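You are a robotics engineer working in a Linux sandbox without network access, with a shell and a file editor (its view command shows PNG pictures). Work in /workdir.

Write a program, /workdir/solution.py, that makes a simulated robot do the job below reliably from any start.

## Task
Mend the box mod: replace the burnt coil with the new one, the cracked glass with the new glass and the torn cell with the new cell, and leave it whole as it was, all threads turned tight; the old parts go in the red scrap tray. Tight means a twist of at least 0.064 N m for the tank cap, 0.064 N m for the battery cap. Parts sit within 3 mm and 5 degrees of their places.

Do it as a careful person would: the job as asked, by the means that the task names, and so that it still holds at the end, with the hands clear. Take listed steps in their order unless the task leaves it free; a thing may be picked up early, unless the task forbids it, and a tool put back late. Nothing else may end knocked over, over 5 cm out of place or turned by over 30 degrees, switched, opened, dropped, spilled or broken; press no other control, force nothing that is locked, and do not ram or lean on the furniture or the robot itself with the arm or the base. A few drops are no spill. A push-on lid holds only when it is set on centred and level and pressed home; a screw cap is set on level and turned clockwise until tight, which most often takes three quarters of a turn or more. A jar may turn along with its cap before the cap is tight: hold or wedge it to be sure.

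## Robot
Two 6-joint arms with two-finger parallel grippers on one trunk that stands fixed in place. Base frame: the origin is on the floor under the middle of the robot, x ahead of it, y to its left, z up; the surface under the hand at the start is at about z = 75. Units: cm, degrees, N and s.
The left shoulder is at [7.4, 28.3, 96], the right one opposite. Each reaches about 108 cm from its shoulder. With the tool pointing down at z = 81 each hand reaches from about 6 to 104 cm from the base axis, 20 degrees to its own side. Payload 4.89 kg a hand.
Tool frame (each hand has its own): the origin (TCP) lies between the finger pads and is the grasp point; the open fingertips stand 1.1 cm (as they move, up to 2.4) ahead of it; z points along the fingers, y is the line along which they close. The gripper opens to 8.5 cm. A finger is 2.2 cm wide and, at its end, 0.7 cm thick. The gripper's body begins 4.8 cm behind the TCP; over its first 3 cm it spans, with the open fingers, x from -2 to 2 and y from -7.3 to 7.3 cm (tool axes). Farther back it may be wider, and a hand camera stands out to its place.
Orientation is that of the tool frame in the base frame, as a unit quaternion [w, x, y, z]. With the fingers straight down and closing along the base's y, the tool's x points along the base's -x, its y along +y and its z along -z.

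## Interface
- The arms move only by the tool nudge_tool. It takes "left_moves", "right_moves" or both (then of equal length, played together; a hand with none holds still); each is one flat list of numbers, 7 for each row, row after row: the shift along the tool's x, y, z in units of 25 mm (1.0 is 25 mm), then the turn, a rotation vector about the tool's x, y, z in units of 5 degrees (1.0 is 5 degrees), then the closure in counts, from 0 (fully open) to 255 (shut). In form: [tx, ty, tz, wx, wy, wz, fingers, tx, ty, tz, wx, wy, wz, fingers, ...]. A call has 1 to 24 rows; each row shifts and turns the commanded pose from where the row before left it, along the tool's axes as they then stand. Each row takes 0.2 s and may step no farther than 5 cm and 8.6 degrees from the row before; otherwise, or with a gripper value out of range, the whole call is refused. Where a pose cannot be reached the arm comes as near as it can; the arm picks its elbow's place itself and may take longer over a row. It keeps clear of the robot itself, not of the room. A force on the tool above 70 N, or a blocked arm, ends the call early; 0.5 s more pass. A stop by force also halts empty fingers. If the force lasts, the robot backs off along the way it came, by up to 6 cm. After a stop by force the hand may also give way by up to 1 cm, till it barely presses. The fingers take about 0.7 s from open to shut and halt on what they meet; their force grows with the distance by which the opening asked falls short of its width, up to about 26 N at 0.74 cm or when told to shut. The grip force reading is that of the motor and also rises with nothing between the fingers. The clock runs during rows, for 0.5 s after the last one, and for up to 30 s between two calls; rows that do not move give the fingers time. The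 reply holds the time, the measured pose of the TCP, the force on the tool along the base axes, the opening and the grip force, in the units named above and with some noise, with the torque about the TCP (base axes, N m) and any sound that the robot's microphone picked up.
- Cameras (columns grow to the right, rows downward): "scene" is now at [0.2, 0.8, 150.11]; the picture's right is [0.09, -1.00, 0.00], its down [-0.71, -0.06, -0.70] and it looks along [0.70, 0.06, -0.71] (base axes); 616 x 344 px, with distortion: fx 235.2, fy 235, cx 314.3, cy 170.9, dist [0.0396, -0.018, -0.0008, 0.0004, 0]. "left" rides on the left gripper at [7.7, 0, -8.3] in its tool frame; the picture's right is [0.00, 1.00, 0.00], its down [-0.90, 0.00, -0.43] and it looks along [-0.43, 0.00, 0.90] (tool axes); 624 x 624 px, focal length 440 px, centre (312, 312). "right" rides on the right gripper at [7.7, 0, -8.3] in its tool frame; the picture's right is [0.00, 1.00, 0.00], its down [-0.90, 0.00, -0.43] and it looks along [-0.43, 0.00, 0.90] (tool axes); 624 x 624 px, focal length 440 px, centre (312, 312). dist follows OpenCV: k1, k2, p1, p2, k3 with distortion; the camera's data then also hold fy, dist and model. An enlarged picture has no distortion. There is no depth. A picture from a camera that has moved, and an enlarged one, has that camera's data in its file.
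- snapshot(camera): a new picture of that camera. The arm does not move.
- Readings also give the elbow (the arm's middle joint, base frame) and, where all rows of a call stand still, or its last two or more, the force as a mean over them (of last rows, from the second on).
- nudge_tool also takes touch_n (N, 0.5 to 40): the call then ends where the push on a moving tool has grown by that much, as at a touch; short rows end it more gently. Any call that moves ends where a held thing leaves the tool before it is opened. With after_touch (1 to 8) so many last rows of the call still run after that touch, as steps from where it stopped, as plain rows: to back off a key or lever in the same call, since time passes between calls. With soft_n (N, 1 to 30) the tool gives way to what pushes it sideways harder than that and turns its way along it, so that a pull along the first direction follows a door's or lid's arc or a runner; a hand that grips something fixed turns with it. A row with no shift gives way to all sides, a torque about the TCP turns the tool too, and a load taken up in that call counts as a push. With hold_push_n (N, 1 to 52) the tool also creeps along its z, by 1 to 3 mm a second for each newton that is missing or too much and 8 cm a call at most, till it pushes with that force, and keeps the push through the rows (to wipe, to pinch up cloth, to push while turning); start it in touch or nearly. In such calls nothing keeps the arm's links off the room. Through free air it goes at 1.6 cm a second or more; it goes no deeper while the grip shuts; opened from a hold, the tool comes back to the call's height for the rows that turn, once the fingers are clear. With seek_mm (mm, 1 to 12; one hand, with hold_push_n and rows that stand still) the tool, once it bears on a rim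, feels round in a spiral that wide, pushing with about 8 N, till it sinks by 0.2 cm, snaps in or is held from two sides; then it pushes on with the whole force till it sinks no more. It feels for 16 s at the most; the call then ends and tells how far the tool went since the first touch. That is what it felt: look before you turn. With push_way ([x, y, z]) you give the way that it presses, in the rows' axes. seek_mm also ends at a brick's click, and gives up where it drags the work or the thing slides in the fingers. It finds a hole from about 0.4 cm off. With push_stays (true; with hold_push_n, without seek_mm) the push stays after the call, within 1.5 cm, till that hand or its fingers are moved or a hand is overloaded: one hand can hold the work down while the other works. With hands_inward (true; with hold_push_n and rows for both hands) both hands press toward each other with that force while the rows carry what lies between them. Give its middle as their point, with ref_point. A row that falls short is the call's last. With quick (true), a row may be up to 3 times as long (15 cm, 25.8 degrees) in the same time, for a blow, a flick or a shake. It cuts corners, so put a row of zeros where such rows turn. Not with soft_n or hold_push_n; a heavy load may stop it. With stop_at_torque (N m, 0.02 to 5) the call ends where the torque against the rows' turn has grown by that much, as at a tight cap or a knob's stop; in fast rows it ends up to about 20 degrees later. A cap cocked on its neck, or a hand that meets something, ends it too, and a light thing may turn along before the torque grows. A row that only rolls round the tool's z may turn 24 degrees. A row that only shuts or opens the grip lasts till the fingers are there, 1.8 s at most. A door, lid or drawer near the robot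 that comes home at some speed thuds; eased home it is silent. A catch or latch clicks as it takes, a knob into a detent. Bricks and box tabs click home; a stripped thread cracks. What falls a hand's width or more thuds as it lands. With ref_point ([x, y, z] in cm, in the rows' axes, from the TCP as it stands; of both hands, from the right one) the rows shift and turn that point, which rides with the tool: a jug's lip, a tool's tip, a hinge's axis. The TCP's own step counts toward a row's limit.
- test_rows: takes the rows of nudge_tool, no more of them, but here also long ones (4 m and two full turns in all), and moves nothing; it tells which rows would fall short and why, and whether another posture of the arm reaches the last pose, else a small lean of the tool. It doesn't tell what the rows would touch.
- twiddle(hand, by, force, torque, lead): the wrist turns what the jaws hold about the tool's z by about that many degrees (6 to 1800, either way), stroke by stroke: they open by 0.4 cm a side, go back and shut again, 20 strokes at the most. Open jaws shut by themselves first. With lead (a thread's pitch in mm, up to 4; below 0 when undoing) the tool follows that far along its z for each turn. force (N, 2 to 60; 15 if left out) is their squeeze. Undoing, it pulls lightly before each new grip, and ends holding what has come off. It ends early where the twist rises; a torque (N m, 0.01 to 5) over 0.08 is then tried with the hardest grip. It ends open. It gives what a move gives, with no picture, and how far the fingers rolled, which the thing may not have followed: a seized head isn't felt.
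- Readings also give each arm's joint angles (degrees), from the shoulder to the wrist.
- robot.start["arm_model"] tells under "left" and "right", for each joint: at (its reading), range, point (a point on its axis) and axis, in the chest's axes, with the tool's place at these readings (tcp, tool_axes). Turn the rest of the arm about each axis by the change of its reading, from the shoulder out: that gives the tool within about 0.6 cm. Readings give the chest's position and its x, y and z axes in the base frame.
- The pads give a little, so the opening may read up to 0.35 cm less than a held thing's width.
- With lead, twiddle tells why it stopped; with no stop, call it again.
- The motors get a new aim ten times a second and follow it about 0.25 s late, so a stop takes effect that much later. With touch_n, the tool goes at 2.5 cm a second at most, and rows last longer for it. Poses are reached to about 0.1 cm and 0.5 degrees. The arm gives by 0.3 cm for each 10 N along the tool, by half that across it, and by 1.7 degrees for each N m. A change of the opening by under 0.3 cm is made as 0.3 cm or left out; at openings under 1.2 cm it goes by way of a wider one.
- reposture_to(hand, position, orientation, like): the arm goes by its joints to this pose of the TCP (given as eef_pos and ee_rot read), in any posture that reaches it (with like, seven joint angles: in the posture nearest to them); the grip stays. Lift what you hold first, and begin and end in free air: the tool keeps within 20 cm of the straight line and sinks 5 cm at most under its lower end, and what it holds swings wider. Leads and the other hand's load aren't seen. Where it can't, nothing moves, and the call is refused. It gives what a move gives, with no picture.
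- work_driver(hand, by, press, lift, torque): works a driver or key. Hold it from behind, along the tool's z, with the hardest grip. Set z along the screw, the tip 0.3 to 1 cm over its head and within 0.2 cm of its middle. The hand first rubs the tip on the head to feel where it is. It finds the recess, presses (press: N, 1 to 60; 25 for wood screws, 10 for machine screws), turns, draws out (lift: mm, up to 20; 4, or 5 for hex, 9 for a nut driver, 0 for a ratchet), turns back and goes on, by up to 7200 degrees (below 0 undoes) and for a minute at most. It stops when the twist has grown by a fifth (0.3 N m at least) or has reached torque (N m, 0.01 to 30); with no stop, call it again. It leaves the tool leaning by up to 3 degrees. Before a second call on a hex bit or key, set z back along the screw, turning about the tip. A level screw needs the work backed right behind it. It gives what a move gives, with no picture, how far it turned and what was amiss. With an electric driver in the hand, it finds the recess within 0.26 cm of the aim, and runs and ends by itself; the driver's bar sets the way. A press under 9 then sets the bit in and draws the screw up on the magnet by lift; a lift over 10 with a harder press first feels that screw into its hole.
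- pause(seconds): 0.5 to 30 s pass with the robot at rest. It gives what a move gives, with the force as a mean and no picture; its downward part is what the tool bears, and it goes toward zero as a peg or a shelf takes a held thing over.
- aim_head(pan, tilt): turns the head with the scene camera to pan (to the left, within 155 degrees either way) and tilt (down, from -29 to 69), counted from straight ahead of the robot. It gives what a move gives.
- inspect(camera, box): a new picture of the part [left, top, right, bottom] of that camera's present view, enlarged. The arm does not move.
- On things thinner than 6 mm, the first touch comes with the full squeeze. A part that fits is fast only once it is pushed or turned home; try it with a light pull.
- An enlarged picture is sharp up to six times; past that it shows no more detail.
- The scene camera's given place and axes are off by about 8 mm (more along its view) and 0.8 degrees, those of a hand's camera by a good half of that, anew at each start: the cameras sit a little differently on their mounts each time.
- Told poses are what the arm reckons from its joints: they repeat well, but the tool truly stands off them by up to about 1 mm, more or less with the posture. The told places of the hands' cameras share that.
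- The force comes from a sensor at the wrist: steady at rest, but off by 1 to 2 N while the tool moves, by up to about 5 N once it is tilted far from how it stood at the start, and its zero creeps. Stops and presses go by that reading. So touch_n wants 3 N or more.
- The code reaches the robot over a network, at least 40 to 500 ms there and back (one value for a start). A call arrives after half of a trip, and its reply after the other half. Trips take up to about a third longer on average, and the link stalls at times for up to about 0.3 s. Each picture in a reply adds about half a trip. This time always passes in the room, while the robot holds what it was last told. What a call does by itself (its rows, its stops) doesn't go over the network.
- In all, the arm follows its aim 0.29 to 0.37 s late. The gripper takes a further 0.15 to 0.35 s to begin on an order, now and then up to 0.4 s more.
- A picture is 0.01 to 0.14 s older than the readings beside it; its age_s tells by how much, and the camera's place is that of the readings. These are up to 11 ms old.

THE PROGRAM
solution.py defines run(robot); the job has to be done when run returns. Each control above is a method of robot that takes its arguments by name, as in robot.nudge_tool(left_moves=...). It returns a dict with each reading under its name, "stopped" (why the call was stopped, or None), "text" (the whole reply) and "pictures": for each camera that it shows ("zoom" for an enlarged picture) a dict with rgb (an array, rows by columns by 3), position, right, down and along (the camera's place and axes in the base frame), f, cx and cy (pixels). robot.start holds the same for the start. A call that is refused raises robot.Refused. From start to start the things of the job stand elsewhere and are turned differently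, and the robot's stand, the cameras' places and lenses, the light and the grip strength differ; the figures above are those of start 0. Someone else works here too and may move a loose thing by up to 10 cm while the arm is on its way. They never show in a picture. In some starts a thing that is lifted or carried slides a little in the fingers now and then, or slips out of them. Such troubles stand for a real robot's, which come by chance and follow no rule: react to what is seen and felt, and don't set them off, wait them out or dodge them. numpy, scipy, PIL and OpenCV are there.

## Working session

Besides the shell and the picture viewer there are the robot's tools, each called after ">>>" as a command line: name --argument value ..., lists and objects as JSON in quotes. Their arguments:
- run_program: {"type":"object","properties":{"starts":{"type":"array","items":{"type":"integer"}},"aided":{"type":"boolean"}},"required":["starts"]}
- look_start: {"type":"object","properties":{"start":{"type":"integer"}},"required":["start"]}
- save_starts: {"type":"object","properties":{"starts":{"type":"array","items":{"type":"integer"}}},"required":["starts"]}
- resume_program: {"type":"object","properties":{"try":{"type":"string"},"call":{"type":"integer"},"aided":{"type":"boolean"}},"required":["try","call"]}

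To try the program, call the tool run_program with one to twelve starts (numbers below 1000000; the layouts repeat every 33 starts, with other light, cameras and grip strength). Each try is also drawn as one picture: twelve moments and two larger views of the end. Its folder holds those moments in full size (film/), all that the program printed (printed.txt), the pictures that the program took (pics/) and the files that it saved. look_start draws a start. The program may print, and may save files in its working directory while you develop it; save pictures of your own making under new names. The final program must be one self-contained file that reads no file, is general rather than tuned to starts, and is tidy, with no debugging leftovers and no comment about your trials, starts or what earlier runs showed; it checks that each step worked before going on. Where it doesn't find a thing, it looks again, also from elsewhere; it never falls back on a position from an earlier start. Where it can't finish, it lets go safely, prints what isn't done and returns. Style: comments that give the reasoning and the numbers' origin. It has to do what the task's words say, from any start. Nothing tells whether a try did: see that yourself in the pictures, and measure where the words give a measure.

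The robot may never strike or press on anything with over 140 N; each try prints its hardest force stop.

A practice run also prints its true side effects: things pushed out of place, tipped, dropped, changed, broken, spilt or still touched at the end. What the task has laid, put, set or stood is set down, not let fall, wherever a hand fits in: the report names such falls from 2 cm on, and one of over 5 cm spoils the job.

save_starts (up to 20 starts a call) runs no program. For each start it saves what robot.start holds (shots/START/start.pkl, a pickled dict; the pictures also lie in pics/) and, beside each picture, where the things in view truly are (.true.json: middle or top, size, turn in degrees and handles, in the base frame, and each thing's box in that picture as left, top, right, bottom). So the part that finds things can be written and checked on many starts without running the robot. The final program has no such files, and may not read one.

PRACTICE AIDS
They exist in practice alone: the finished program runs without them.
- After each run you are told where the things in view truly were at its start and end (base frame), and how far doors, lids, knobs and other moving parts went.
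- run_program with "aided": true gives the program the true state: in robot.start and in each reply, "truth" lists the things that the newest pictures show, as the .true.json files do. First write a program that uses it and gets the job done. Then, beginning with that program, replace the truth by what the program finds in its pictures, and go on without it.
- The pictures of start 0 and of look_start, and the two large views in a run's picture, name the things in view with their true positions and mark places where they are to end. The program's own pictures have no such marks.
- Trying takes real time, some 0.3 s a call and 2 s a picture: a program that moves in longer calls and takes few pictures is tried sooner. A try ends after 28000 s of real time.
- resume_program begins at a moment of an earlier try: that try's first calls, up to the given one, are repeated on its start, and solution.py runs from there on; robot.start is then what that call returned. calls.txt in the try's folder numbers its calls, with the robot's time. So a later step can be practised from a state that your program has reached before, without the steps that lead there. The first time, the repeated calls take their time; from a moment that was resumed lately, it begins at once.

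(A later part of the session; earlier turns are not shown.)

```bash
cd /workdir && cat src/30_arm.py src/40_things.py
```

```text
# ---------------------------------------------------------------- the arms

OPEN = 8.5
PAD = 1.1           # half the width of a finger
# The hand camera as told: at [7.7, 0, -8.3], tipped by 25.5 degrees toward the fingers.
TOLD_MOUNT = Pose((7.68, 0, -8.31), turn(Y, -25.5) @ turn(Z, 90))


def tip_ahead(opening):
    """How far the fingertips stand ahead of the TCP; they swing on links of 5.7 cm."""
    return np.sqrt(5.7 ** 2 - (opening / 2 - 0.61) ** 2) - 3.28


def gripper(pose, opening, whole=True):
    """The gripper as blocks: pads, the fingers' backs and links, then body, camera and wrist."""
    tip, gap, blocks = tip_ahead(opening), opening / 2, []
    for side in (-1, 1):
        blocks += [Box(pose, (-PAD, side * gap, tip - 3.75), (PAD, side * (gap + 0.7), tip)),
                   Box(pose, (-0.75, side * gap, tip - 3.75), (0.75, side * (gap + 1.4), tip - 0.6)),
                   Box(pose, (-1.4, side * gap, tip - 6), (1.4, side * (gap + 2.4), tip - 3.75))]
    if whole:
        blocks += [Box(pose, (-2, -7.3, -10), (2, 7.3, -4.8)),
                   Box(pose, (2, -3, -12), (8.5, 3, -7.6)),
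                   Drum(pose, -28, -8, 4.5)]
    return blocks


def open_pads(eye):
    """Edges of the wide open pads: 0.66 thick, with a dark lining of 0.155 and corners of radius 0.5."""
    gap, tip, root, corner = 4.255, 1.105, -2.4, 0.5
    hub = np.array([PAD - corner, 0, tip - corner])
    way = (hub - eye) * [1, 0, 1]
    crest = hub + corner * turn(Y, np.degrees(np.arccos(-corner / np.linalg.norm(way)))) @ unit(way)
    one = np.concatenate([line((PAD, gap + 0.657, root), (PAD, gap + 0.657, hub[2]), 8),
                          line((PAD, gap + 0.155, root), (PAD, gap + 0.155, hub[2]), 6),
                          line((-PAD, gap, root), (-PAD, gap, hub[2] - 0.1), 8),
                          line((-0.5, gap, tip), (0.5, gap, tip), 4),
                          line(crest + (gap + 0.15) * Y, crest + (gap + 0.55) * Y, 2)])
    return np.concatenate([one, one * [1, -1, 1]])


class Arm:
    def __init__(self, robot, name, readings):
        self.robot, self.name, self.readings = robot, name, readings
        self.side = 1 if name == "left" else -1
        self.shoulder = np.array([6.0, 42.0 * self.side, 96.0])     # on the first joint's axis
        self.mount = TOLD_MOUNT
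        self.asked = OPEN
        self.heard = ""
        self.part = None        # what the fingers hold

    # Readings: both arms share the newest reply.

    def read(self, what):
        return np.array(self.readings[f"{self.name}_{what}"], float)

    @property
    def pose(self):
        return Pose(self.read("eef_pos"), Rotation.from_quat(np.roll(self.read("ee_rot"), -1)).as_matrix())

    @property
    def opening(self):
        return float(self.read("grip_width"))

    def note(self, reply):
        self.readings.update(reply)
        self.heard += "".join(row for row in reply["text"].splitlines() if row.startswith("heard"))
        return reply

    def rest(self):
        """Lets the arm come to rest; returns the upward force on the tool and the clockwise twist that it gives."""
        self.note(self.robot.pause(seconds=0.6))
        return self.read("contact_force")[2], self.read("ft_torque")[2]

    # Reach, with the lengths of robot.start["arm_model"]: the wrist's centre is 24.2 behind the
    # TCP, 13.4 beside the arm's plane and 10 past the end of two links of 42.5 and 39.2.

    def wrist(self, pose):
        """The centres of the last three joints, from the hand back to the forearm's end."""
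        centre = pose.p - 24.2 * pose.z
        out = centre - self.shoulder
        across = heading(bearing(out) + 90 + self.side * np.degrees(np.arcsin(min(1, 13.4 / flat(out)))))
        back = centre - 10 * unit(np.cross(pose.z, across))
        return np.array([centre, back, back + 13.4 * self.side * across])

    def posture(self, pose):
        """Distance from the shoulder to the forearm's end, and the last joint's angle."""
        centre, back, end = self.wrist(pose)
        ahead = unit(centre - back)
        return np.linalg.norm(end - self.shoulder), bearing([-pose.x @ ahead, pose.x @ np.cross(ahead, pose.z)])

    def reaches(self, pose):
        stretch, roll = self.posture(pose)
        return 25 < stretch < 81.3 and abs(roll) < 168

    def across(self, pose):
        """How far a pose lies on the other arm's ground, which begins 20 past the middle."""
        return max(0, -20 - self.side * pose.p[1])

    def drawn_in(self, pose):
        """The pose, drawn level toward the shoulder until the arm reaches it."""
        inward = unit((self.shoulder - pose.p) * [1, 1, 0])
        for _ in range(200):
            if self.posture(pose)[0] > 81.0:
                pose = pose.shifted(0.3 * inward)
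            else:
                break
        return pose

    # Moves.

    def path(self, start, goal, step=4.0):
        """Poses along a straight line; the roll goes the way round that the last joint allows."""
        tilt = swing(start.z, goal.z)
        twist = bearing((turn(tilt, 1) @ start.R).T @ goal.x)
        twist += 360 * round((self.posture(goal)[1] - self.posture(start)[1] - twist) / 360)
        count = int(max(np.linalg.norm(goal.p - start.p) / step, np.hypot(np.linalg.norm(tilt), twist) / 8)) + 1
        return [Pose(start.p + t * (goal.p - start.p), turn(tilt, t) @ start.R @ turn(Z, twist * t))
                for t in np.arange(1, count + 1) / count]

    def rows(self, rows, **stops):
        """Plays rows of shift (cm) and turn (degrees) in the tool's axes; tells whether they were cut short."""
        closure = float(np.clip(255 * (1 - self.asked / OPEN), 0, 255))
        rows = [[*np.divide(row[:3], 2.5), *np.divide(row[3:], 5), closure] for row in rows]
        for first in range(0, len(rows), 24):
            moves = [float(value) for row in rows[first:first + 24] for value in row]
            if self.note(self.robot.nudge_tool(**{self.name + "_moves": moves}, **stops))["stopped"]:
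                return True
        return False

    def follow(self, poses, **stops):
        steps = [a.inverse() @ b for a, b in zip([self.pose] + poses, poses)]
        return self.rows([[*s.p, *Rotation.from_matrix(s.R).as_rotvec(degrees=True)] for s in steps], **stops)

    def move(self, *goals, step=4.0, **stops):
        poses = [self.pose]
        for goal in goals:
            poses += self.path(poses[-1], goal, step)
        return self.follow(poses[1:], **stops)

    def settle(self, goal, within=0.03):
        """Corrects the pose; the joints ignore very small steps, so each comes with a 2 mm hop."""
        for _ in range(3):
            if flat(self.pose.p - goal.p) < within and angle_between(self.pose.z, goal.z) < 0.4:
                break
            self.move(goal.raised(0.2))
            self.move(goal)

    def fingers(self, opening):
        self.asked = opening
        self.rows([[0] * 6])

    # The hand's camera.

    def picture(self, box):
        return self.robot.inspect(camera=self.name, box=[int(v) for v in box])["pictures"]["zoom"]

    def view(self, point, radius):
        """An enlarged picture of what lies within radius of a point."""
        self.rest()
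        q = (self.pose @ self.mount).inverse() @ point
        half = np.clip(440 * radius / q[2], 52, 312)
        centre = np.clip(312 + 440 * q[:2] / q[2], half, 624 - half)
        picture = self.picture(np.r_[centre - half, centre + half])
        # The picture's axes are told with more digits than the tool's quaternion.
        axes = np.array([picture["right"], picture["down"], picture["along"]]).T @ TOLD_MOUNT.R.T
        tool = Pose(self.pose.p, Rotation.from_matrix(axes).as_matrix())
        view = View(picture, tool @ self.mount, gripper(tool, self.opening, whole=False))
        view.tool = tool
        return view

    def calibrate(self):
        """Finds how the camera really sits (up to 1 cm off the told place) from its view of the open pads."""
        self.rest()
        views = [View(self.picture(box), TOLD_MOUNT) for box in ((0, 340, 260, 600), (364, 340, 624, 600))]
        shifts = grid(*[np.arange(-1.4, 1.41, 0.1)] * 3)
        pieces = open_pads(TOLD_MOUNT.p)[::2, ::4]
        score = sum(view.contrast(pieces[half] + shifts[:, None, None], 4).sum(1)
                    for view, half in zip(views, (pieces[:, 0, 1] < 0, pieces[:, 0, 1] > 0)))
        pads, found = fit_edges(views, open_pads, Pose(shifts[np.argmax(score)]), [0.3] * 3 + [1] * 3,
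                                (0.1, 0.08, 0.05, 0.03, 0.02, 0.02))
        self.mount = pads.inverse() @ TOLD_MOUNT
        return found


# ---------------------------------------------------------------- the things and how to find them

def ramp(value, low, high):
    return np.clip((value - low) / (high - low), 0, 1)


def colour_map(view, name, grown=0):
    """How much each pixel has of a colour (0 to 1), spread outward by `grown` pixels.

    Colours are log ratios against green, counted from the bright grey of table and mat,
    which takes out shade and the camera's colour cast."""
    if "tints" not in view.cache:
        logs = np.log(view.blurred(1.2) + 10)
        tints = np.dstack([logs[..., 0] - logs[..., 1], logs[..., 2] - logs[..., 1], logs[..., 1]])
        grey = tints[np.abs(tints[..., :2]).max(-1) < 0.35]
        if len(grey) > 500:
            tints -= np.median(grey[grey[:, 2] >= np.percentile(grey[:, 2], 60)], 0)
        view.cache["tints"] = cv2.split(tints)
    if name not in view.cache:
        red, blue, light = view.cache["tints"]
        peak = light + np.maximum(0, np.maximum(red, blue))
        view.cache[name] = np.float32({
            "red": lambda: ramp(np.minimum(red, red + 1.5 * blue), 0.15, 0.55),
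            "orange": lambda: ramp(np.minimum(1.5 * red, -blue), 0.08, 0.35) * ramp(light + red, -1.0, -0.6),
            # Against the picture's own ground, as the tray's floor may fill it.
            "dark": lambda: ramp(np.percentile(peak, 70) - peak, 0.3, 0.8),
            "green": lambda: ramp(np.minimum(-red, -blue), 0.1, 0.4),
            "teal": lambda: ramp(-red - 1.2 * np.abs(blue), 0.15, 0.5),
            "blue": lambda: ramp(np.minimum(blue, -3 * red), 0.25, 0.45),
            "black": lambda: ramp(-light, 0.9, 1.6) * ramp(np.maximum(np.abs(red), np.abs(blue)), 0.5, 0.3),
            # The holder's deep blue pales at its edges, so its neighbourhood doesn't count.
            "pale blue": lambda: (ramp(-red, 0.02, 0.14) * ramp(blue, -0.04, 0.02) * ramp(light, -1.1, -0.7)
                                  * ramp(cv2.dilate(blue, np.ones((7, 7))), 0.44, 0.32)),
        }[name]())
    if (name, grown) not in view.cache:
        view.cache[name, grown] = cv2.dilate(view.cache[name], np.ones((2 * grown + 1,) * 2))
    return view.cache[name, grown]


def patches(view, colour, size, level):
    """Points on a level where a patch of a colour, about `size` in radius, stands out; with its strength."""
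    share = cv2.resize(colour_map(view, colour), None, fx=0.25, fy=0.25, interpolation=cv2.INTER_AREA)
    points = view.on_level(4 * np.indices(share.shape)[::-1].transpose(1, 2, 0) + 1.5, level)
    share = share * ~hidden(points, view.camera.p, view.screens)
    sigma = 0.2 * size * view.scale(view.on_level(view.size / 2, level))
    strength = cv2.GaussianBlur(share, (0, 0), sigma) - 1.3 * cv2.GaussianBlur(share, (0, 0), 3 * sigma)
    peaks = (strength > 0.002) & (strength == cv2.dilate(strength, np.ones((int(4 * sigma) | 1,) * 2)))
    return sorted(zip(strength[peaks], points[peaks]), key=lambda patch: -patch[0])


class Shape:
    """A turned part.  Its profile runs from bottom to top as (z, radius), z counted from its middle;
    a colour after a corner is that of the band from there to the next corner."""

    def __init__(self, profile, plain=0.48, hollow=False):
        self.profile, self.hollow = profile, hollow
        self.plain = plain      # share of its edges that has to be found: 0.1 under the least that the part gives
        self.bands = [(a[0], a[1], b[0], b[1], a[2] if len(a) > 2 else None) for a, b in zip(profile, profile[1:])]
        self.half = max(corner[0] for corner in profile)
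        self.radius = max(corner[1] for corner in profile)
        self.colour = next((band[4] for band in self.bands if band[4]), None)

    def solids(self, pose):
        rising = [band for band in self.bands if band[2] > band[0]]
        runs = [(radius, list(run)) for radius, run in itertools.groupby(rising, lambda band: min(band[1], band[3]))]
        return [Drum(pose, run[0][0], run[-1][2], radius) for radius, run in runs]

    def unhidden(self, points, eye):
        return ~hidden(points, eye, [] if self.hollow else self.solids(Pose()))

    def edges(self, eye):
        pieces = [circle(z, r, int(6 + 10 * r)) for z, r, *_ in self.profile if r > 0]
        for z0, r0, z1, r1, _ in self.bands:
            if z1 - z0 > 0.45 and flat(eye) > 2 * r0:
                for side in (-1, 1):
                    out = heading(bearing(eye) + side * np.degrees(np.arccos(r0 / flat(eye))))
                    pieces.append(line(r0 * out + z0 * Z, r1 * out + z1 * Z, int((z1 - z0) / 0.4) + 1))
        pieces = np.concatenate(pieces)
        return pieces[self.unhidden(pieces, eye).all(1)]

    def paint(self, eye):
        """Spots on the bands of the main colour that face an eye."""
        spots = []
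        for z0, r0, z1, r1, colour in self.bands:
            if colour == self.colour:
                count = int(np.hypot(z1 - z0, r1 - r0) / 0.5) + 1
                for t in (np.arange(count) + 0.5) / count:
                    ring = circle(z0 + t * (z1 - z0), r0 + t * (r1 - r0), 4).reshape(-1, 3)
                    normal = unit((z1 - z0) * unit(ring * [1, 1, 0]) + (r0 - r1) * Z)
                    spots.append(ring[(normal * unit(eye - ring)).sum(1) > 0.2])
        spots = np.concatenate(spots)
        return spots[self.unhidden(spots, eye)]


class Block:
    """A box by its sides and the heights of its foot and top.  Its edges are those of the top,
    short of the corners by `rounding`."""

    hollow = False

    def __init__(self, depth, width, low, high, colour=None, rounding=0.0):
        self.x, self.y, self.low, self.high = depth / 2, width / 2, low, high
        self.colour, self.rounding = colour, rounding

    def solids(self, pose):
        return [Box(pose, (-self.x, -self.y, self.low), (self.x, self.y, self.high))]

    def covers(self, pose, point, margin):
        return bool((np.abs((pose.inverse() @ point)[:2]) < (self.x + margin, self.y + margin)).all())

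    def edges(self, eye):
        x, y, z, short = self.x, self.y, self.high, self.rounding
        half = np.concatenate([line((x, short - y, z), (x, y - short, z), int(2 * y)),
                               line((short - x, y, z), (x - short, y, z), int(2 * x))])
        return np.concatenate([half, half * [-1, -1, 1]])


class Tray(Block):
    WALL = 1.1          # the walls slope inward by this much

    def solids(self, pose):
        x, y = self.x, self.y
        return [Box(pose, side * np.array([*corner, 0]) + self.low * Z, (side * x, side * y, self.high))
                for side in (-1, 1) for corner in ((x - self.WALL, -y), (-x, y - self.WALL))]


class Assembly:
    """Shapes that are fitted as one; each is given with its pose in the whole."""

    colour = None

    def __init__(self, members, screens):
        self.members = members
        self.screens = screens + [solid for shape, at in members if not shape.hollow for solid in shape.solids(at)]

    def edges(self, eye):
        pieces = np.concatenate([at @ shape.edges(at.inverse() @ eye) for shape, at in self.members])
        return pieces[~hidden(pieces, eye, self.screens).any(1)]


# Sizes as measured in enlarged pictures.  Blocks count their heights from the table; the mat adds 0.3.
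MAT = 0.3
CRADLE = Block(9, 13, MAT, 3.7)
BODY = Block(3, 6.8, 1.1, 8.3)
HOLDER = Block(6, 15, MAT, 1.7, "blue")
TRAY = Tray(11, 15, MAT, 2.8, "red", rounding=1.5)
TRAY_FLOOR = 0.7
TANK_BASE = Shape([(-0.8, 1.25), (0.4, 1.25), (0.4, 1.02), (0.8, 1.02), (0.8, 0.63)])
COLLAR = Shape([(-0.2, 1.15), (0.2, 1.15), (0.2, 0.98)])
OLD_COIL = Shape([(-1.3, 0), (-1.3, 0.5), (-1.2, 0.6, "dark"), (1.2, 0.6), (1.3, 0.5), (1.3, 0.3), (1.3, 0)], 0.55)
NEW_COIL = Shape([(-1.3, 0), (-1.3, 0.5), (-1.2, 0.6), (-1.0, 0.6, "red"), (-0.87, 0.6), (0.95, 0.6, "red"),
                  (1.08, 0.6), (1.2, 0.6), (1.3, 0.5), (1.3, 0.3), (1.3, 0)], 0.6)
OLD_GLASS, NEW_GLASS = (Shape([(-1.4, 1.05, tint), (-1.4, 1.25, tint), (1.4, 1.25, tint), (1.4, 1.05)], 0.5, hollow=True)
                        for tint in ("orange", "pale blue"))
OLD_CELL = Shape([(-3.25, 0), (-3.25, 0.9, "orange"), (3.15, 0.9), (3.15, 0.34), (3.25, 0.34), (3.25, 0)])
NEW_CELL = Shape([(-3.25, 0), (-3.25, 0.9, "green"), (2.02, 0.9), (3.15, 0.9), (3.15, 0.34), (3.25, 0.34), (3.25, 0)])
TANK_CAP = Shape([(-1.9, 0), (-1.9, 0.7), (-1.1, 0.7), (-1.1, 1.0), (-0.7, 1.0), (-0.7, 1.25), (0.57, 1.25),
                  (0.75, 1.1), (0.75, 0.75, "black"), (1.92, 0.63, "black"), (1.92, 0.39, "black"), (1.92, 0)])
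BATTERY_CAP = Shape([(-1.15, 0, "black"), (-1.15, 1.35, "black"), (1.05, 1.35, "black"), (1.15, 1.25, "black"),
                     (1.15, 0)], 0.65)


def likeness(views, shape, pose, blur, shifts=np.zeros((1, 3)), turns=np.eye(3)[None]):
    """How well the pictures show the shape, by edges and by colour (each 0 to 1), at each
    of many small changes of a pose; blur is in cm."""
    edges, paint = [], []
    for view in views:
        def placed(points):
            return np.einsum("nij,mj->nmi", turns @ pose.R, points.reshape(-1, 3)) + (pose.p + shifts)[:, None]
        pieces = view.visible(shape.edges, pose)[:, ::2]
        spots = view.visible(lambda eye: shape.paint(eye)[:, None], pose) if shape.colour else []
        if len(pieces):
            points = placed(pieces)
            edges.append(view.contrast(points.reshape(len(points), *pieces.shape), blur * view.scale(pose.p)))
        if len(spots):
            colour = colour_map(view, shape.colour, int(0.8 * blur * view.scale(pose.p)))
            paint.append(view.sample(colour, view.project(placed(spots)))[..., 0])
    return tuple(np.hstack(found).mean(1) if found else np.zeros(len(shifts)) for found in (edges, paint))


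def polish(views, shape, pose, spread, tilt):
    """Improves a pose by ever narrower scatters of trials."""
    scatter = np.random.default_rng(1)
    for size in (1, 0.7, 0.5, 0.3, 0.2):
        steps = scatter.normal(size=(200, 5)) * size * np.r_[np.ones(3) * spread, tilt, tilt]
        turns = Rotation.from_rotvec(steps[:, 3:] @ pose.R.T[:2], degrees=True).as_matrix()
        score = sum(likeness(views, shape, pose, 0.02 + 0.05 * size, steps[:, :3], turns))
        step = steps[np.argsort(score)[-6:]].mean(0)
        pose = Pose(pose.p + step[:3], turn(step[3:] @ pose.R.T[:2], 1) @ pose.R)
    return pose


def best_fit(views, shape, starts, doubt):
    """Fits a part's edges from several starts, since its rings let a fit lock in more than one place.

    Returns the best pose with the shares of its edges and of its colour that were found.  Where less than
    half of the part is in sight, what is out of sight counts as not found."""
    fits = []
    for start in starts:
        pose, found = fit_edges(views, shape.edges, start, doubt, (0.1, *CLOSELY[1:]))
        seen = np.mean([len(view.visible(shape.edges, pose)) / len(shape.edges(pose.inverse() @ view.camera.p))
                        for view in views])
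        fits.append((pose, found * min(1, 2 * seen), likeness(views, shape, pose, 0.06)[1][0]))
    return max(fits, key=lambda fit: fit[1] + 0.3 * fit[2])


def search(views, shape, around, levels, tilts):
    """The best fit for a shape that rests on one of the levels near a point, its axis at one of the tilts."""
    steps = np.arange(-1.6, 1.61, 0.2)
    shifts, trials = grid(steps, steps, [0]), []
    for level, tilt in grid(levels, tilts):
        height = shape.half * abs(np.cos(np.radians(tilt))) + shape.radius * np.sin(np.radians(tilt))
        for yaw in range(0, 360, 15) if tilt % 180 else [0]:
            pose = Pose((around[0], around[1], level + height), turn(Z, yaw) @ turn(Y, tilt))
            score = sum(likeness(views, shape, pose, 0.09, shifts))
            trials.append((score.max(), pose.shifted(shifts[np.argmax(score)])))
    # A squat part looks much alike from all sides, so the trials that are followed up have to differ.
    starts = []
    for _, pose in sorted(trials, key=lambda trial: -trial[0]):
        if all(angle_between(pose.z, other.z) > 20 or abs(pose.p[2] - other.p[2]) > 1 for other in starts):
            starts.append(pose)
    poses = [polish(views, shape, pose, 0.13, 5) for pose in starts[:6]]
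    return best_fit(views, shape, poses + [pose @ FLIP for pose in poses], (0.1, 0.1, 0.1, 4, 4, 4))


def ports_show(views, pose, height=0.43, size=0.22):
    """How clearly a coil's round ports show on its upper half: they mark the end that belongs up.

    Glints run the whole length of the metal, so only a port's two ends along the axis count."""
    across = np.linspace(-0.1, 0.1, PIECE)
    arc = np.sqrt(size ** 2 - across ** 2)
    heights = height + np.array([arc + 0.035, arc - 0.035, 0.035 - arc, -0.035 - arc])
    port = np.stack(np.broadcast_arrays(np.sqrt(0.6 ** 2 - across ** 2), across, heights), -1)
    total = 0
    for view in views:
        facing = bearing(pose.inverse() @ view.camera.p)
        trials = np.array([port @ turn(Z, facing + a).T + z * Z
                           for a, z in grid(np.arange(-55, 56, 5), np.arange(-0.06, 0.07, 0.02))])
        light = view.sample(view.blurred(0.9), view.project(pose @ trials)).mean(-1)
        steps = np.hstack([light[:, 1] - light[:, 0], light[:, 2] - light[:, 3]])
        total += max(np.percentile(steps, 25, axis=1).max(), np.percentile(-steps, 25, axis=1).max())
    return total / len(views)


def bore_shows(views, pose, half=BATTERY_CAP.half, radii=(1.22, 0.95)):
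    """Over zero where a part's open end is the pose's lower one, below zero where it is the upper.

    radii: of a ring on the rim and of one in the bore, which is at most half as bright; a closed end is evenly lit."""
    total = 0
    for view, end in itertools.product(views, (-1, 1)):
        face = pose @ (half * end * Z)
        if end * pose.z @ unit(view.camera.p - face) > 0.25:
            rim, bore = (view.sample(view.blurred(0.9), view.project(face + circle(0, r, 6) @ pose.R.T)).mean(-1) + 5
                         for r in radii)
            total -= end * (np.median(np.log(rim / bore)) - 0.3)
    return total


def upside_down(view, shape, pose):
    """Whether a standing part shows the wrong end: the cap its bore, the coil none, the cell its sleeve."""
    if shape is NEW_CELL:
        collar = view.visible(lambda eye: shape.paint(eye)[:, None], pose @ FLIP)[:, 0] * (1, -1, -1)
        collar = view.project(pose @ collar[collar[:, 2] > 2.4])
        return len(collar) and view.sample(colour_map(view, shape.colour), collar).mean() > 0.5
    return (shape is BATTERY_CAP and bore_shows([view], pose) < -0.1
            or shape is NEW_COIL and bore_shows([view], pose @ FLIP, shape.half, (0.42, 0.18)) < 0)
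```

```bash
cd /workdir && cat src/50_bench.py src/60_looking.py
```

```text
# ---------------------------------------------------------------- what is known of the bench

TANK, BATTERY = 1.9, -1.9       # the two stations along the mod's y
PATIENCE = 3600                 # s; three times what the job takes
LOOKOUT = 17.0                  # over the table, the fingertips clear the whole mod (14.9)


def endwise(held):
    """Whether the jaws close on a part's two ends."""
    return abs(held.z[1]) > 0.7


class Part:
    """A loose part.  It is on the mod (seated), in a hand (arm, held) or was last seen at `pose`."""

    def __init__(self, name, shape, station, height, depth, way_out, seated=False):
        self.name, self.shape, self.seated = name, shape, seated
        self.home = Pose((0, station, height))      # its middle, in the mod's axes
        self.depth = depth                          # how far the fingertips reach down from its top
        self.way_out = way_out                      # how far it has to rise to be clear of the mod
        self.width = 2 * shape.radius
        self.pose = self.arm = self.held = None
        self.last_place = None                      # where to begin looking once it is lost
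        self.undone = 0                             # of a cap: degrees turned back from tight

    def span(self, held):
        """Its size between the jaws."""
        return 2 * self.shape.half if endwise(held) else self.width

    def lose(self, place):
        if self.arm:
            self.arm.part = None
        self.pose = self.arm = self.held = None
        self.seated, self.last_place = False, np.array(place)


class Bench:
    def __init__(self, robot):
        self.robot = robot
        readings = dict(robot.start)
        self.arms = [Arm(robot, name, readings) for name in ("left", "right")]
        self.table = 75.0       # as told; measured again on the mod
        self.mod = None
        self.blocks = {}        # holder and tray, with their poses
        self.tank_cap = Part("tank cap", TANK_CAP, TANK, 13.0, 2.5, 1.2, seated=True)
        self.battery_cap = Part("battery cap", BATTERY_CAP, BATTERY, 9.45, 1.5, 1.8, seated=True)
        coil, glass, cell = (TANK, 10.2, 1.25, 1.0), (TANK, 10.9, 1.6, 2.0), (BATTERY, 6.85, 1.2, 5.1)
        self.old_coil = Part("burnt coil", OLD_COIL, *coil, seated=True)
        self.old_glass = Part("cracked glass", OLD_GLASS, *glass, seated=True)
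        self.old_cell = Part("torn cell", OLD_CELL, *cell, seated=True)
        self.new_coil = Part("new coil", NEW_COIL, *coil)
        self.new_glass = Part("new glass", NEW_GLASS, *glass)
        self.new_cell = Part("new cell", NEW_CELL, *cell)
        self.caps = [self.tank_cap, self.battery_cap]
        self.parts = self.caps + [self.old_coil, self.old_glass, self.old_cell,
                                  self.new_coil, self.new_glass, self.new_cell]

    def check_time(self):
        if self.arms[0].readings["time_s"] > PATIENCE:
            raise Trouble("the job takes too long")

    def place_of(self, part):
        return part.arm.pose @ part.held if part.arm else self.mod @ part.home if part.seated else part.pose

    def mod_members(self):
        fixed = [(CRADLE, Pose()), (TANK_BASE, Pose((0, TANK, 9.1))), (COLLAR, Pose((0, BATTERY, 8.5)))]
        return fixed + [(part.shape, part.home) for part in self.parts if part.seated and not part.arm]

    def things(self):
        """All that stands on the table, as (shape, pose)."""
        found = list(self.blocks.items()) + [(part.shape, part.pose) for part in self.parts if part.pose]
        if self.mod:
            found += [(shape, self.mod @ at) for shape, at in [(BODY, Pose())] + self.mod_members()]
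        return found

    def solids(self, without=()):
        return [solid for shape, pose in self.things() if shape not in without for solid in shape.solids(pose)]

    def screens(self, arm, tool, without=()):
        """What may stand between a hand's camera and the thing it looks at."""
        things = self.things() + ([(arm.part.shape, tool @ arm.part.held)] if arm.part else [])
        return gripper(tool, arm.opening, whole=False) + [
            solid for shape, pose in things if shape not in without for solid in shape.solids(pose)]

    def levels(self, point):
        """The heights on which a thing near this point may rest."""
        tops = [TRAY_FLOOR if shape is TRAY else shape.high for shape, pose in self.things()
                if isinstance(shape, Block) and shape.covers(pose, point, 1.5)]
        return [self.table + top for top in [MAT / 2] + tops]

    # Getting about.

    def outline(self, arm):
        """Points on a hand and its load, in the tool's axes."""
        return hull(gripper(Pose(), arm.opening) + (arm.part.shape.solids(arm.part.held) if arm.part else []))

    def lifted(self, arm, pose, outline, height):
        """The pose with nothing lower than `height` over the table, drawn in as far as the reach asks."""
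        return arm.drawn_in(pose.raised(max(0, self.table + height - (pose @ outline)[:, 2].min())))

    def travel(self, arm, goal):
        """Up, across and down; high enough for any loose part (8.2, a cell on the holder) and for the mod."""
        for other in self.arms:
            if other is not arm:
                self.park(other)
        self.fly(arm, goal)

    def fly(self, arm, goal):
        outline, solids = self.outline(arm), self.solids()
        for height in (9.5, 12, 14.5, LOOKOUT + 0.5, LOOKOUT + 3):
            up, over = (self.lifted(arm, pose, outline, height) for pose in (arm.pose, goal))
            if all(clearance(pose @ outline, solids) > 1.5 for pose in arm.path(up, over, 2.0)):
                break
        for route in ((up, over, goal), (goal,)):
            stopped = arm.move(*route)
            self.check_grip(arm)
            if stopped:
                raise Mishap(f"the {arm.name} hand was stopped on its way")
            if np.linalg.norm(arm.pose.p - goal.p) < 0.6 and angle_between(arm.pose.x, goal.x) < 3:
                return
        raise Mishap(f"the {arm.name} hand did not get to its place")

    def park(self, arm):
        """Back beside the trunk, clear of the other arm and of the head camera's view."""
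        spot = Pose((44, 50 * arm.side, self.table + 28), downward(0))
        if np.linalg.norm(arm.pose.p - spot.p) > 2:
            self.fly(arm, spot)

    def check_grip(self, arm):
        """Empty fingers go on to the opening asked, and bear no force there.  A light hold is made firmer."""
        part = arm.part
        if part and arm.read("grasp_force") < 10 and arm.asked > part.span(part.held) - 0.5:
            arm.fingers(arm.asked - 0.35)
        if part and (arm.opening < 0.6 or arm.read("grasp_force") < 5):
            part.lose(self.place_of(part).p)
            arm.fingers(part.width + 0.6)
            raise Mishap(f"the {part.name} is not in the fingers")


# ---------------------------------------------------------------- looking

def spiral(centre, spacing, rings):
    """The centre, then rings of points about `spacing` apart round it."""
    return [centre + spacing * ring * heading(angle)
            for ring in range(rings + 1) for angle in np.linspace(0, 360, max(1, 6 * ring), endpoint=False)]


def best_trials(scores, trials, apart, count):
    """The indices of the best trials that lie at least `apart` from one another."""
    scores, best = scores.copy(), []
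    for _ in range(count):
        best.append(np.argmax(scores))
        scores[np.linalg.norm((trials - trials[best[-1]]) / apart, axis=1) < 1] = -1
    return best


def slide_onto(views, shape, pose, spread, blur, count=1):
    """The level shifts of a pose, within `spread`, that the pictures bear out best."""
    steps = np.arange(-spread, spread + 0.01, 2 * blur)
    shifts = grid(steps, steps, [0])
    scores = sum(likeness(views, shape, pose, blur, shifts)) - 0.02 * np.linalg.norm(shifts, axis=1)
    return [pose.shifted(shift) for shift in shifts[best_trials(scores, shifts, 3 * blur, count)]]


def still_shows(found, paint):
    """Where a part is expected, half of its edges and some colour will do, or a clear outline; bare ground gives 0.3."""
    return found > 0.6 or found > 0.45 and paint > 0.15


def fit_resting(view, shape, known):
    """Where a part is that should rest within 0.8 of a known pose, or None."""
    starts = [known] + slide_onto([view], shape, known, 0.8, 0.03, 6)
    pose, found, paint = best_fit([view], shape, starts, (0.1, 0.1, 0.02, 1, 1, 3 * flat(known.z)))
    # Along the line of sight it is put nearest to the known place, whose height is twice as sure as the rest.
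    ray, weights = unit(pose.p - view.camera.p), np.array([1, 1, 4])
    return still_shows(found, paint) and pose.shifted(ray * (weights * ray @ (known.p - pose.p)) / (weights @ ray ** 2))


def fit_hold(view, shape, known):
    """Where a held part is: it may have slid along the pads, and then also swung between them.

    One picture tells little of depth and swing, so each fit keeps those it starts from.  A small round part
    matches its picture in several ways; a slide, and more so a swing, has to fit clearly better to be believed."""
    tool, ray = view.tool, unit(known.p - view.camera.p)
    axes, lever = np.array([unit(np.cross(tool.y, ray)), tool.y, ray]).T, known.p - tool @ (1.8 * Z)
    starts = [(0, known)]
    for slides, swings, count, cost in (((-0.5, 0.55), [0], 2, 0.05), ((0.25, 1), range(-21, 22, 3), 5, 0.15)):
        trials = grid(np.arange(*slides, 0.05), swings)
        turns = Rotation.from_rotvec(trials[:, 1:] * tool.y, degrees=True).as_matrix()
        shifts = trials[:, :1] * tool.z + turns @ lever - lever
        scores = np.dot((1, 0.5), likeness([view], shape, known, 0.03, shifts, turns))
        starts += [(cost, Pose(known.p + shifts[i], turns[i] @ known.R)) for i in best_trials(scores, trials, (0.22, 8), count)]
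    fits = []
    for cost, start in starts:
        pose, found = fit_edges([view], shape.edges, start, (0.05, 0, 0.015, 0, 0.3, 0), CLOSELY, axes)
        fits.append((found + np.dot((1, 0.6), likeness([view], shape, pose, 0.015))[0] - cost, pose))
    return max(fits, key=lambda fit: fit[0])[1]


class Lookout(Bench):
    def glance(self, arm, point, radius, subject=()):
        """A picture from where the hand is; what is known to stand in the way is noted with it."""
        view = arm.view(point, radius)
        view.arm, view.screens = arm, self.screens(arm, view.tool, subject)
        return view

    def look(self, point, radius, subject=(), beside=None):
        """A picture from above, by the arm and from the side that show the point best.

        With `beside`, the same arm looks from 30 degrees or more beside that view, which gives depth."""
        self.check_time()
        probes = point + np.r_[circle(0, 0.7 * radius, 1)[0], np.zeros((2, 3))]
        busy = [beside.arm] if beside else [arm for arm in self.arms if arm.part]
        options = []
        for arm in busy or self.arms:
            outline = self.outline(arm)
            for yaw in range(-150, 151, 15):
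                # The point comes to lie a little ahead of the fingers, in the middle of the picture.
                over = Pose(point - 3.3 * heading(yaw), downward(yaw))
                pose = self.lifted(arm, over, outline, max(LOOKOUT, 2 * radius))
                camera = pose @ arm.mount
                seen = camera.inverse() @ probes
                seen = (np.abs(seen[:, :2]) < 0.68 * seen[:, 2:]).all(1)
                seen &= ~hidden(probes, camera.p, self.screens(arm, pose, subject))
                cost = (30 * (1 - seen.mean()) + abs(yaw) / 60 + flat(pose.p - over.p) / 3 + arm.across(pose)
                        + np.linalg.norm(arm.pose.p - pose.p) / 25 + np.linalg.norm(arm.pose.x - pose.x))
                if beside:
                    cost += max(0, 30 - angle_between(camera.p - point, beside.camera.p - point))
                if arm.reaches(pose):
                    options.append((cost, arm, pose))
        _, arm, pose = min(options, key=lambda option: option[0])
        self.travel(arm, pose)
        if not arm.part and arm.asked < OPEN:
            arm.fingers(OPEN)
        return self.glance(arm, point, radius, subject)

    def look_twice(self, point, radius, subject):
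        first = self.look(point, radius, subject)
        return [first, self.look(point, radius, subject, first)]

    def overview(self, pan):
        """The head camera's picture of the table at arm's length; good to about 4 cm."""
        for arm in self.arms:
            self.park(arm)
        self.arms[0].note(self.robot.aim_head(pan=pan, tilt=42))
        picture = self.robot.inspect(camera="scene", box=[188, 104, 428, 240])["pictures"]["zoom"]
        axes = np.array([picture["right"], picture["down"], picture["along"]]).T
        return View(picture, Pose(picture["position"], axes))

    def calibrate(self, arm, x):
        """Both pads have to show against a plain ground: the bare table in front of the work."""
        for side, yaw in ((35, 90), (20, 90), (30, 135)):
            self.travel(arm, Pose((x, side * arm.side, self.table + 19), downward(yaw * arm.side)))
            if arm.calibrate() > 0.75:
                return
        raise Trouble(f"the {arm.name} camera does not make out its fingers")

    def survey(self):
        """Finds the mod by its teal body, and beside it the holder, the tray and the new parts."""
        calibrated = False
        for pan in (0, 30, -30):
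            scene = self.overview(pan)
            # The card behind the work shows teal too, but out of the arms' reach.
            for rough in [p for _, p in patches(scene, "teal", 2.5, self.table + 6.5) if flat(p) < 105][:2]:
                for arm in [] if calibrated else self.arms:
                    self.calibrate(arm, rough[0] - 19)
                calibrated = True
                if self.find_mod(rough):
                    for block in (TRAY, HOLDER):
                        near = [p for _, p in patches(scene, block.colour, 4.5, self.table + 1.5) if flat(p - rough) < 38]
                        self.find_block(block, (near or [rough])[0])
                    for part in (self.new_cell, self.new_glass, self.new_coil):
                        self.seek(part, self.blocks[HOLDER].p)
                    return
        raise Trouble("the mod was not found")

    # The mod.

    def mod_model(self):
        model = Assembly(self.mod_members(), BODY.solids(Pose()))
        return model, [BODY] + [shape for shape, _ in model.members]

    def find_mod(self, rough):
        """The first fit of the mod also gives the table's height."""
        model, subject = self.mod_model()
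        doubt = 0.3, 0.3, 0 if self.mod else 0.3, 0, 0, 3
        for _, body in patches(self.look(rough, 12, subject), "teal", 2.5, self.table + 6.5)[:1]:
            views = self.look_twice(body + 2.5 * Z, 7, subject)
            best = 0.33
            for yaw in sorted(range(-176, 181, 8), key=abs):
                mod, = slide_onto(views, model, Pose((*body[:2], self.table), turn(Z, yaw)), 2.6, 0.1)
                mod, found = fit_edges(views, model.edges, mod, doubt, (0.4, 0.2, 0.1, 0.06, 0.04))
                if found > best:
                    best, self.mod, self.table = found, mod, mod.p[2]
                if found > 0.42:
                    break
            if best > 0.33:
                return True
        return False

    def check_mod(self, view):
        """Measures the mod again from close by, which also takes out the arm's own error in that posture."""
        model, subject = self.mod_model()
        view.screens = self.screens(view.arm, view.tool, subject)
        mod, = slide_onto([view], model, self.mod, 0.3, 0.04)
        mod, found = fit_edges([view], model.edges, mod, (0.1, 0.1, 0, 0, 0, 0.5), CLOSELY)
        if found > 0.25:
            self.mod = mod
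            return
        if not any(self.find_mod(point + 6.5 * Z) for point in spiral(self.mod.p, 12, 1)):
            raise Trouble("the mod was lost from sight")
        raise Mishap("the mod was not where it had been")

    # Holder and tray.

    def fit_block(self, block, view, pose):
        pose, found = fit_edges([view], block.edges, pose, (0.5, 0.5, 0, 0, 0, 4), (0.7, 0.4, 0.2, 0.1))
        inner = (pose @ (view.visible(block.edges, pose) * (0.93, 0.93, 1))).reshape(-1, 3)
        if found < 0.5 or view.sample(colour_map(view, block.colour), view.project(inner)).mean() < 0.6:
            return False
        for part in self.parts:
            if block in self.blocks and part.pose and block.covers(self.blocks[block], part.pose.p, 0):
                if flat(pose.p - self.blocks[block].p) > 0.6:
                    part.pose = pose @ self.blocks[block].inverse() @ part.pose
        self.blocks[block] = pose
        return True

    def find_block(self, block, around):
        """Takes the rectangle round the largest patch of its colour, and fits its top edges from there."""
        for point in spiral(np.array([around[0], around[1], self.table + 1.5]), 14, 2):
            for _ in range(3):
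                view = self.look(point, 12, [block])
                mask = np.uint8(colour_map(view, block.colour) > 0.5)
                outlines = cv2.findContours(mask, cv2.RETR_EXTERNAL, cv2.CHAIN_APPROX_NONE)[0]
                outline = max(outlines, key=cv2.contourArea, default=None)
                if outline is None or cv2.contourArea(outline) < 10 * view.scale(point) ** 2:
                    break
                rim = view.on_level(outline[:, 0], self.table + block.high)
                middle, sides, yaw = cv2.minAreaRect(np.float32(rim[:, :2]))
                yaw += 90 * (sides[0] > sides[1])
                if block in self.blocks and self.blocks[block].x @ heading(yaw) < 0:
                    yaw += 180
                pose = Pose((*middle, self.table), turn(Z, yaw))
                if np.abs(np.sort(sides) - (2 * block.x, 2 * block.y)).max() < 1.5 and self.fit_block(block, view, pose):
                    return
                point = pose.p + 1.5 * Z
        raise Trouble(f"the {'scrap tray' if block is TRAY else 'parts holder'} was not found")

    # Loose parts.

    def note_pose(self, part, pose):
        """Glass has no top; a tilt of under 3 degrees is the fit's, as the part rests on a flat."""
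        if part.shape.hollow and pose.z[2] < -0.7:
            pose = pose @ FLIP
        resting = np.sign(pose.z[2]) * Z if abs(pose.z[2]) > 0.7 else pose.z * (1, 1, 0)
        if angle_between(pose.z, resting) < 3:
            pose = Pose(pose.p, turn(swing(pose.z, resting), 1) @ pose.R)
        part.pose = pose

    def identify(self, part, point, levels):
        """Looks closely at a place from two sides; tells whether the part is there."""
        shape = part.shape
        views = self.look_twice(point, shape.half + 2.5, [shape])
        point = min([p for _, p in patches(views[0], shape.colour, 1.3, point[2])] or [point], key=lambda p: flat(p - point))
        # It stands or lies, or else leans on something.
        fits = (search(views, shape, point, levels, tilts) for tilts in ((0, 90, 180), (30, 50, 70, 110, 130, 150)))
        pose = next((pose for pose, found, paint in fits if found > shape.plain and paint > 0.3), None)
        if not pose:
            return False
        mark = {self.new_coil: ports_show, self.battery_cap: bore_shows}.get(part)
        if mark and mark(views, pose @ FLIP) > mark(views, pose):
            pose = pose @ FLIP
        self.note_pose(part, pose)
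        return True

    def find(self, part):
        """Looks for a lost part: on its own station if it was near that, where it last rested, then all round."""
        place, home = part.last_place, self.mod @ part.home.p
        if flat(place - home) < 4:
            part.seated = self.height_on_mod(part) < 0.5
            foot = home[2] - part.shape.half
            if part.seated or self.identify(part, home + 0.5 * Z, [foot + 0.4, foot + part.way_out]):
                return
        if place[2] < self.levels(place)[-1] + 2 * part.shape.half and self.identify(part, place, self.levels(place)):
            return
        # It may have been moved along with what it lay on.
        for block, pose in list(self.blocks.items()):
            if block.covers(pose, place, 1) and not self.fit_block(block, self.look(pose.p + Z, 12, [block]), pose):
                self.find_block(block, pose.p)
        self.seek(part, place)

    def seek(self, part, around):
        """Searches outward from a place, trying each patch of the part's colour."""
        tried = [other.pose.p for other in self.parts if other.pose]
        for tile in spiral(np.array([*around[:2], self.table + 1.5]), 15, 2):
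            view = self.look(tile, 12)
            if part.shape.colour == TRAY.colour:
                view.screens += Block.solids(TRAY, self.blocks[TRAY])
            low, high = ([point for _, point in patches(view, part.shape.colour, 1.3, self.table + level + 1.7)[:8]
                          if all(flat(point - other) > 1.5 for other in tried)] for level in (MAT, CRADLE.high))
            for point in low[:1] + [point for point in high if CRADLE.covers(self.mod, point, 0.5)][:1] + low[1:3]:
                if self.identify(part, point, self.levels(point)):
                    return
                tried.append(point)
        raise Trouble(f"the {part.name} was not found")

    def height_on_mod(self, part, arm=None):
        """How far a part stands over its place on the mod; endless if three looks don't show it there."""
        shape, view = part.shape, None
        for _ in range(3):
            top = self.mod @ part.home.p + shape.half * Z
            view = self.glance(arm, top, 4) if arm and not view else self.look(top, 5, beside=view)
            self.check_mod(view)
            view.screens = self.screens(view.arm, view.tool, [shape])
            home, shifts = self.mod @ part.home, grid([0], [0], np.arange(-0.2, 0.9, 0.04))
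            pose = home.shifted(shifts[np.argmax(sum(likeness([view], shape, home, 0.03, shifts)))])
            pose, found = fit_edges([view], shape.edges, pose, (0.02, 0.02, 0.05, 0, 0, 0), (0.06, 0.04, 0.03))
            if still_shows(found, likeness([view], shape, pose, 0.03)[1][0]):
                return pose.p[2] - home.p[2]
        return np.inf

    def check_part(self, part, arm=None):
        """One look at a part, at the height where it is known to rest."""
        subject = part.pose.p, part.shape.half + 2, [part.shape]
        view = self.glance(arm, *subject) if arm else self.look(*subject)
        pose = fit_resting(view, part.shape, part.pose)
        if not pose or pose.z[2] > 0.7 and upside_down(view, part.shape, pose):
            part.lose(part.pose.p)
            raise Mishap(f"the {part.name} is not as it was")
        self.note_pose(part, pose)

    def check_hold(self, part):
        view = part.arm.view(self.place_of(part).p, part.shape.half + 1.5)
        part.held = view.tool.inverse() @ fit_hold(view, part.shape, view.tool @ part.held)
```

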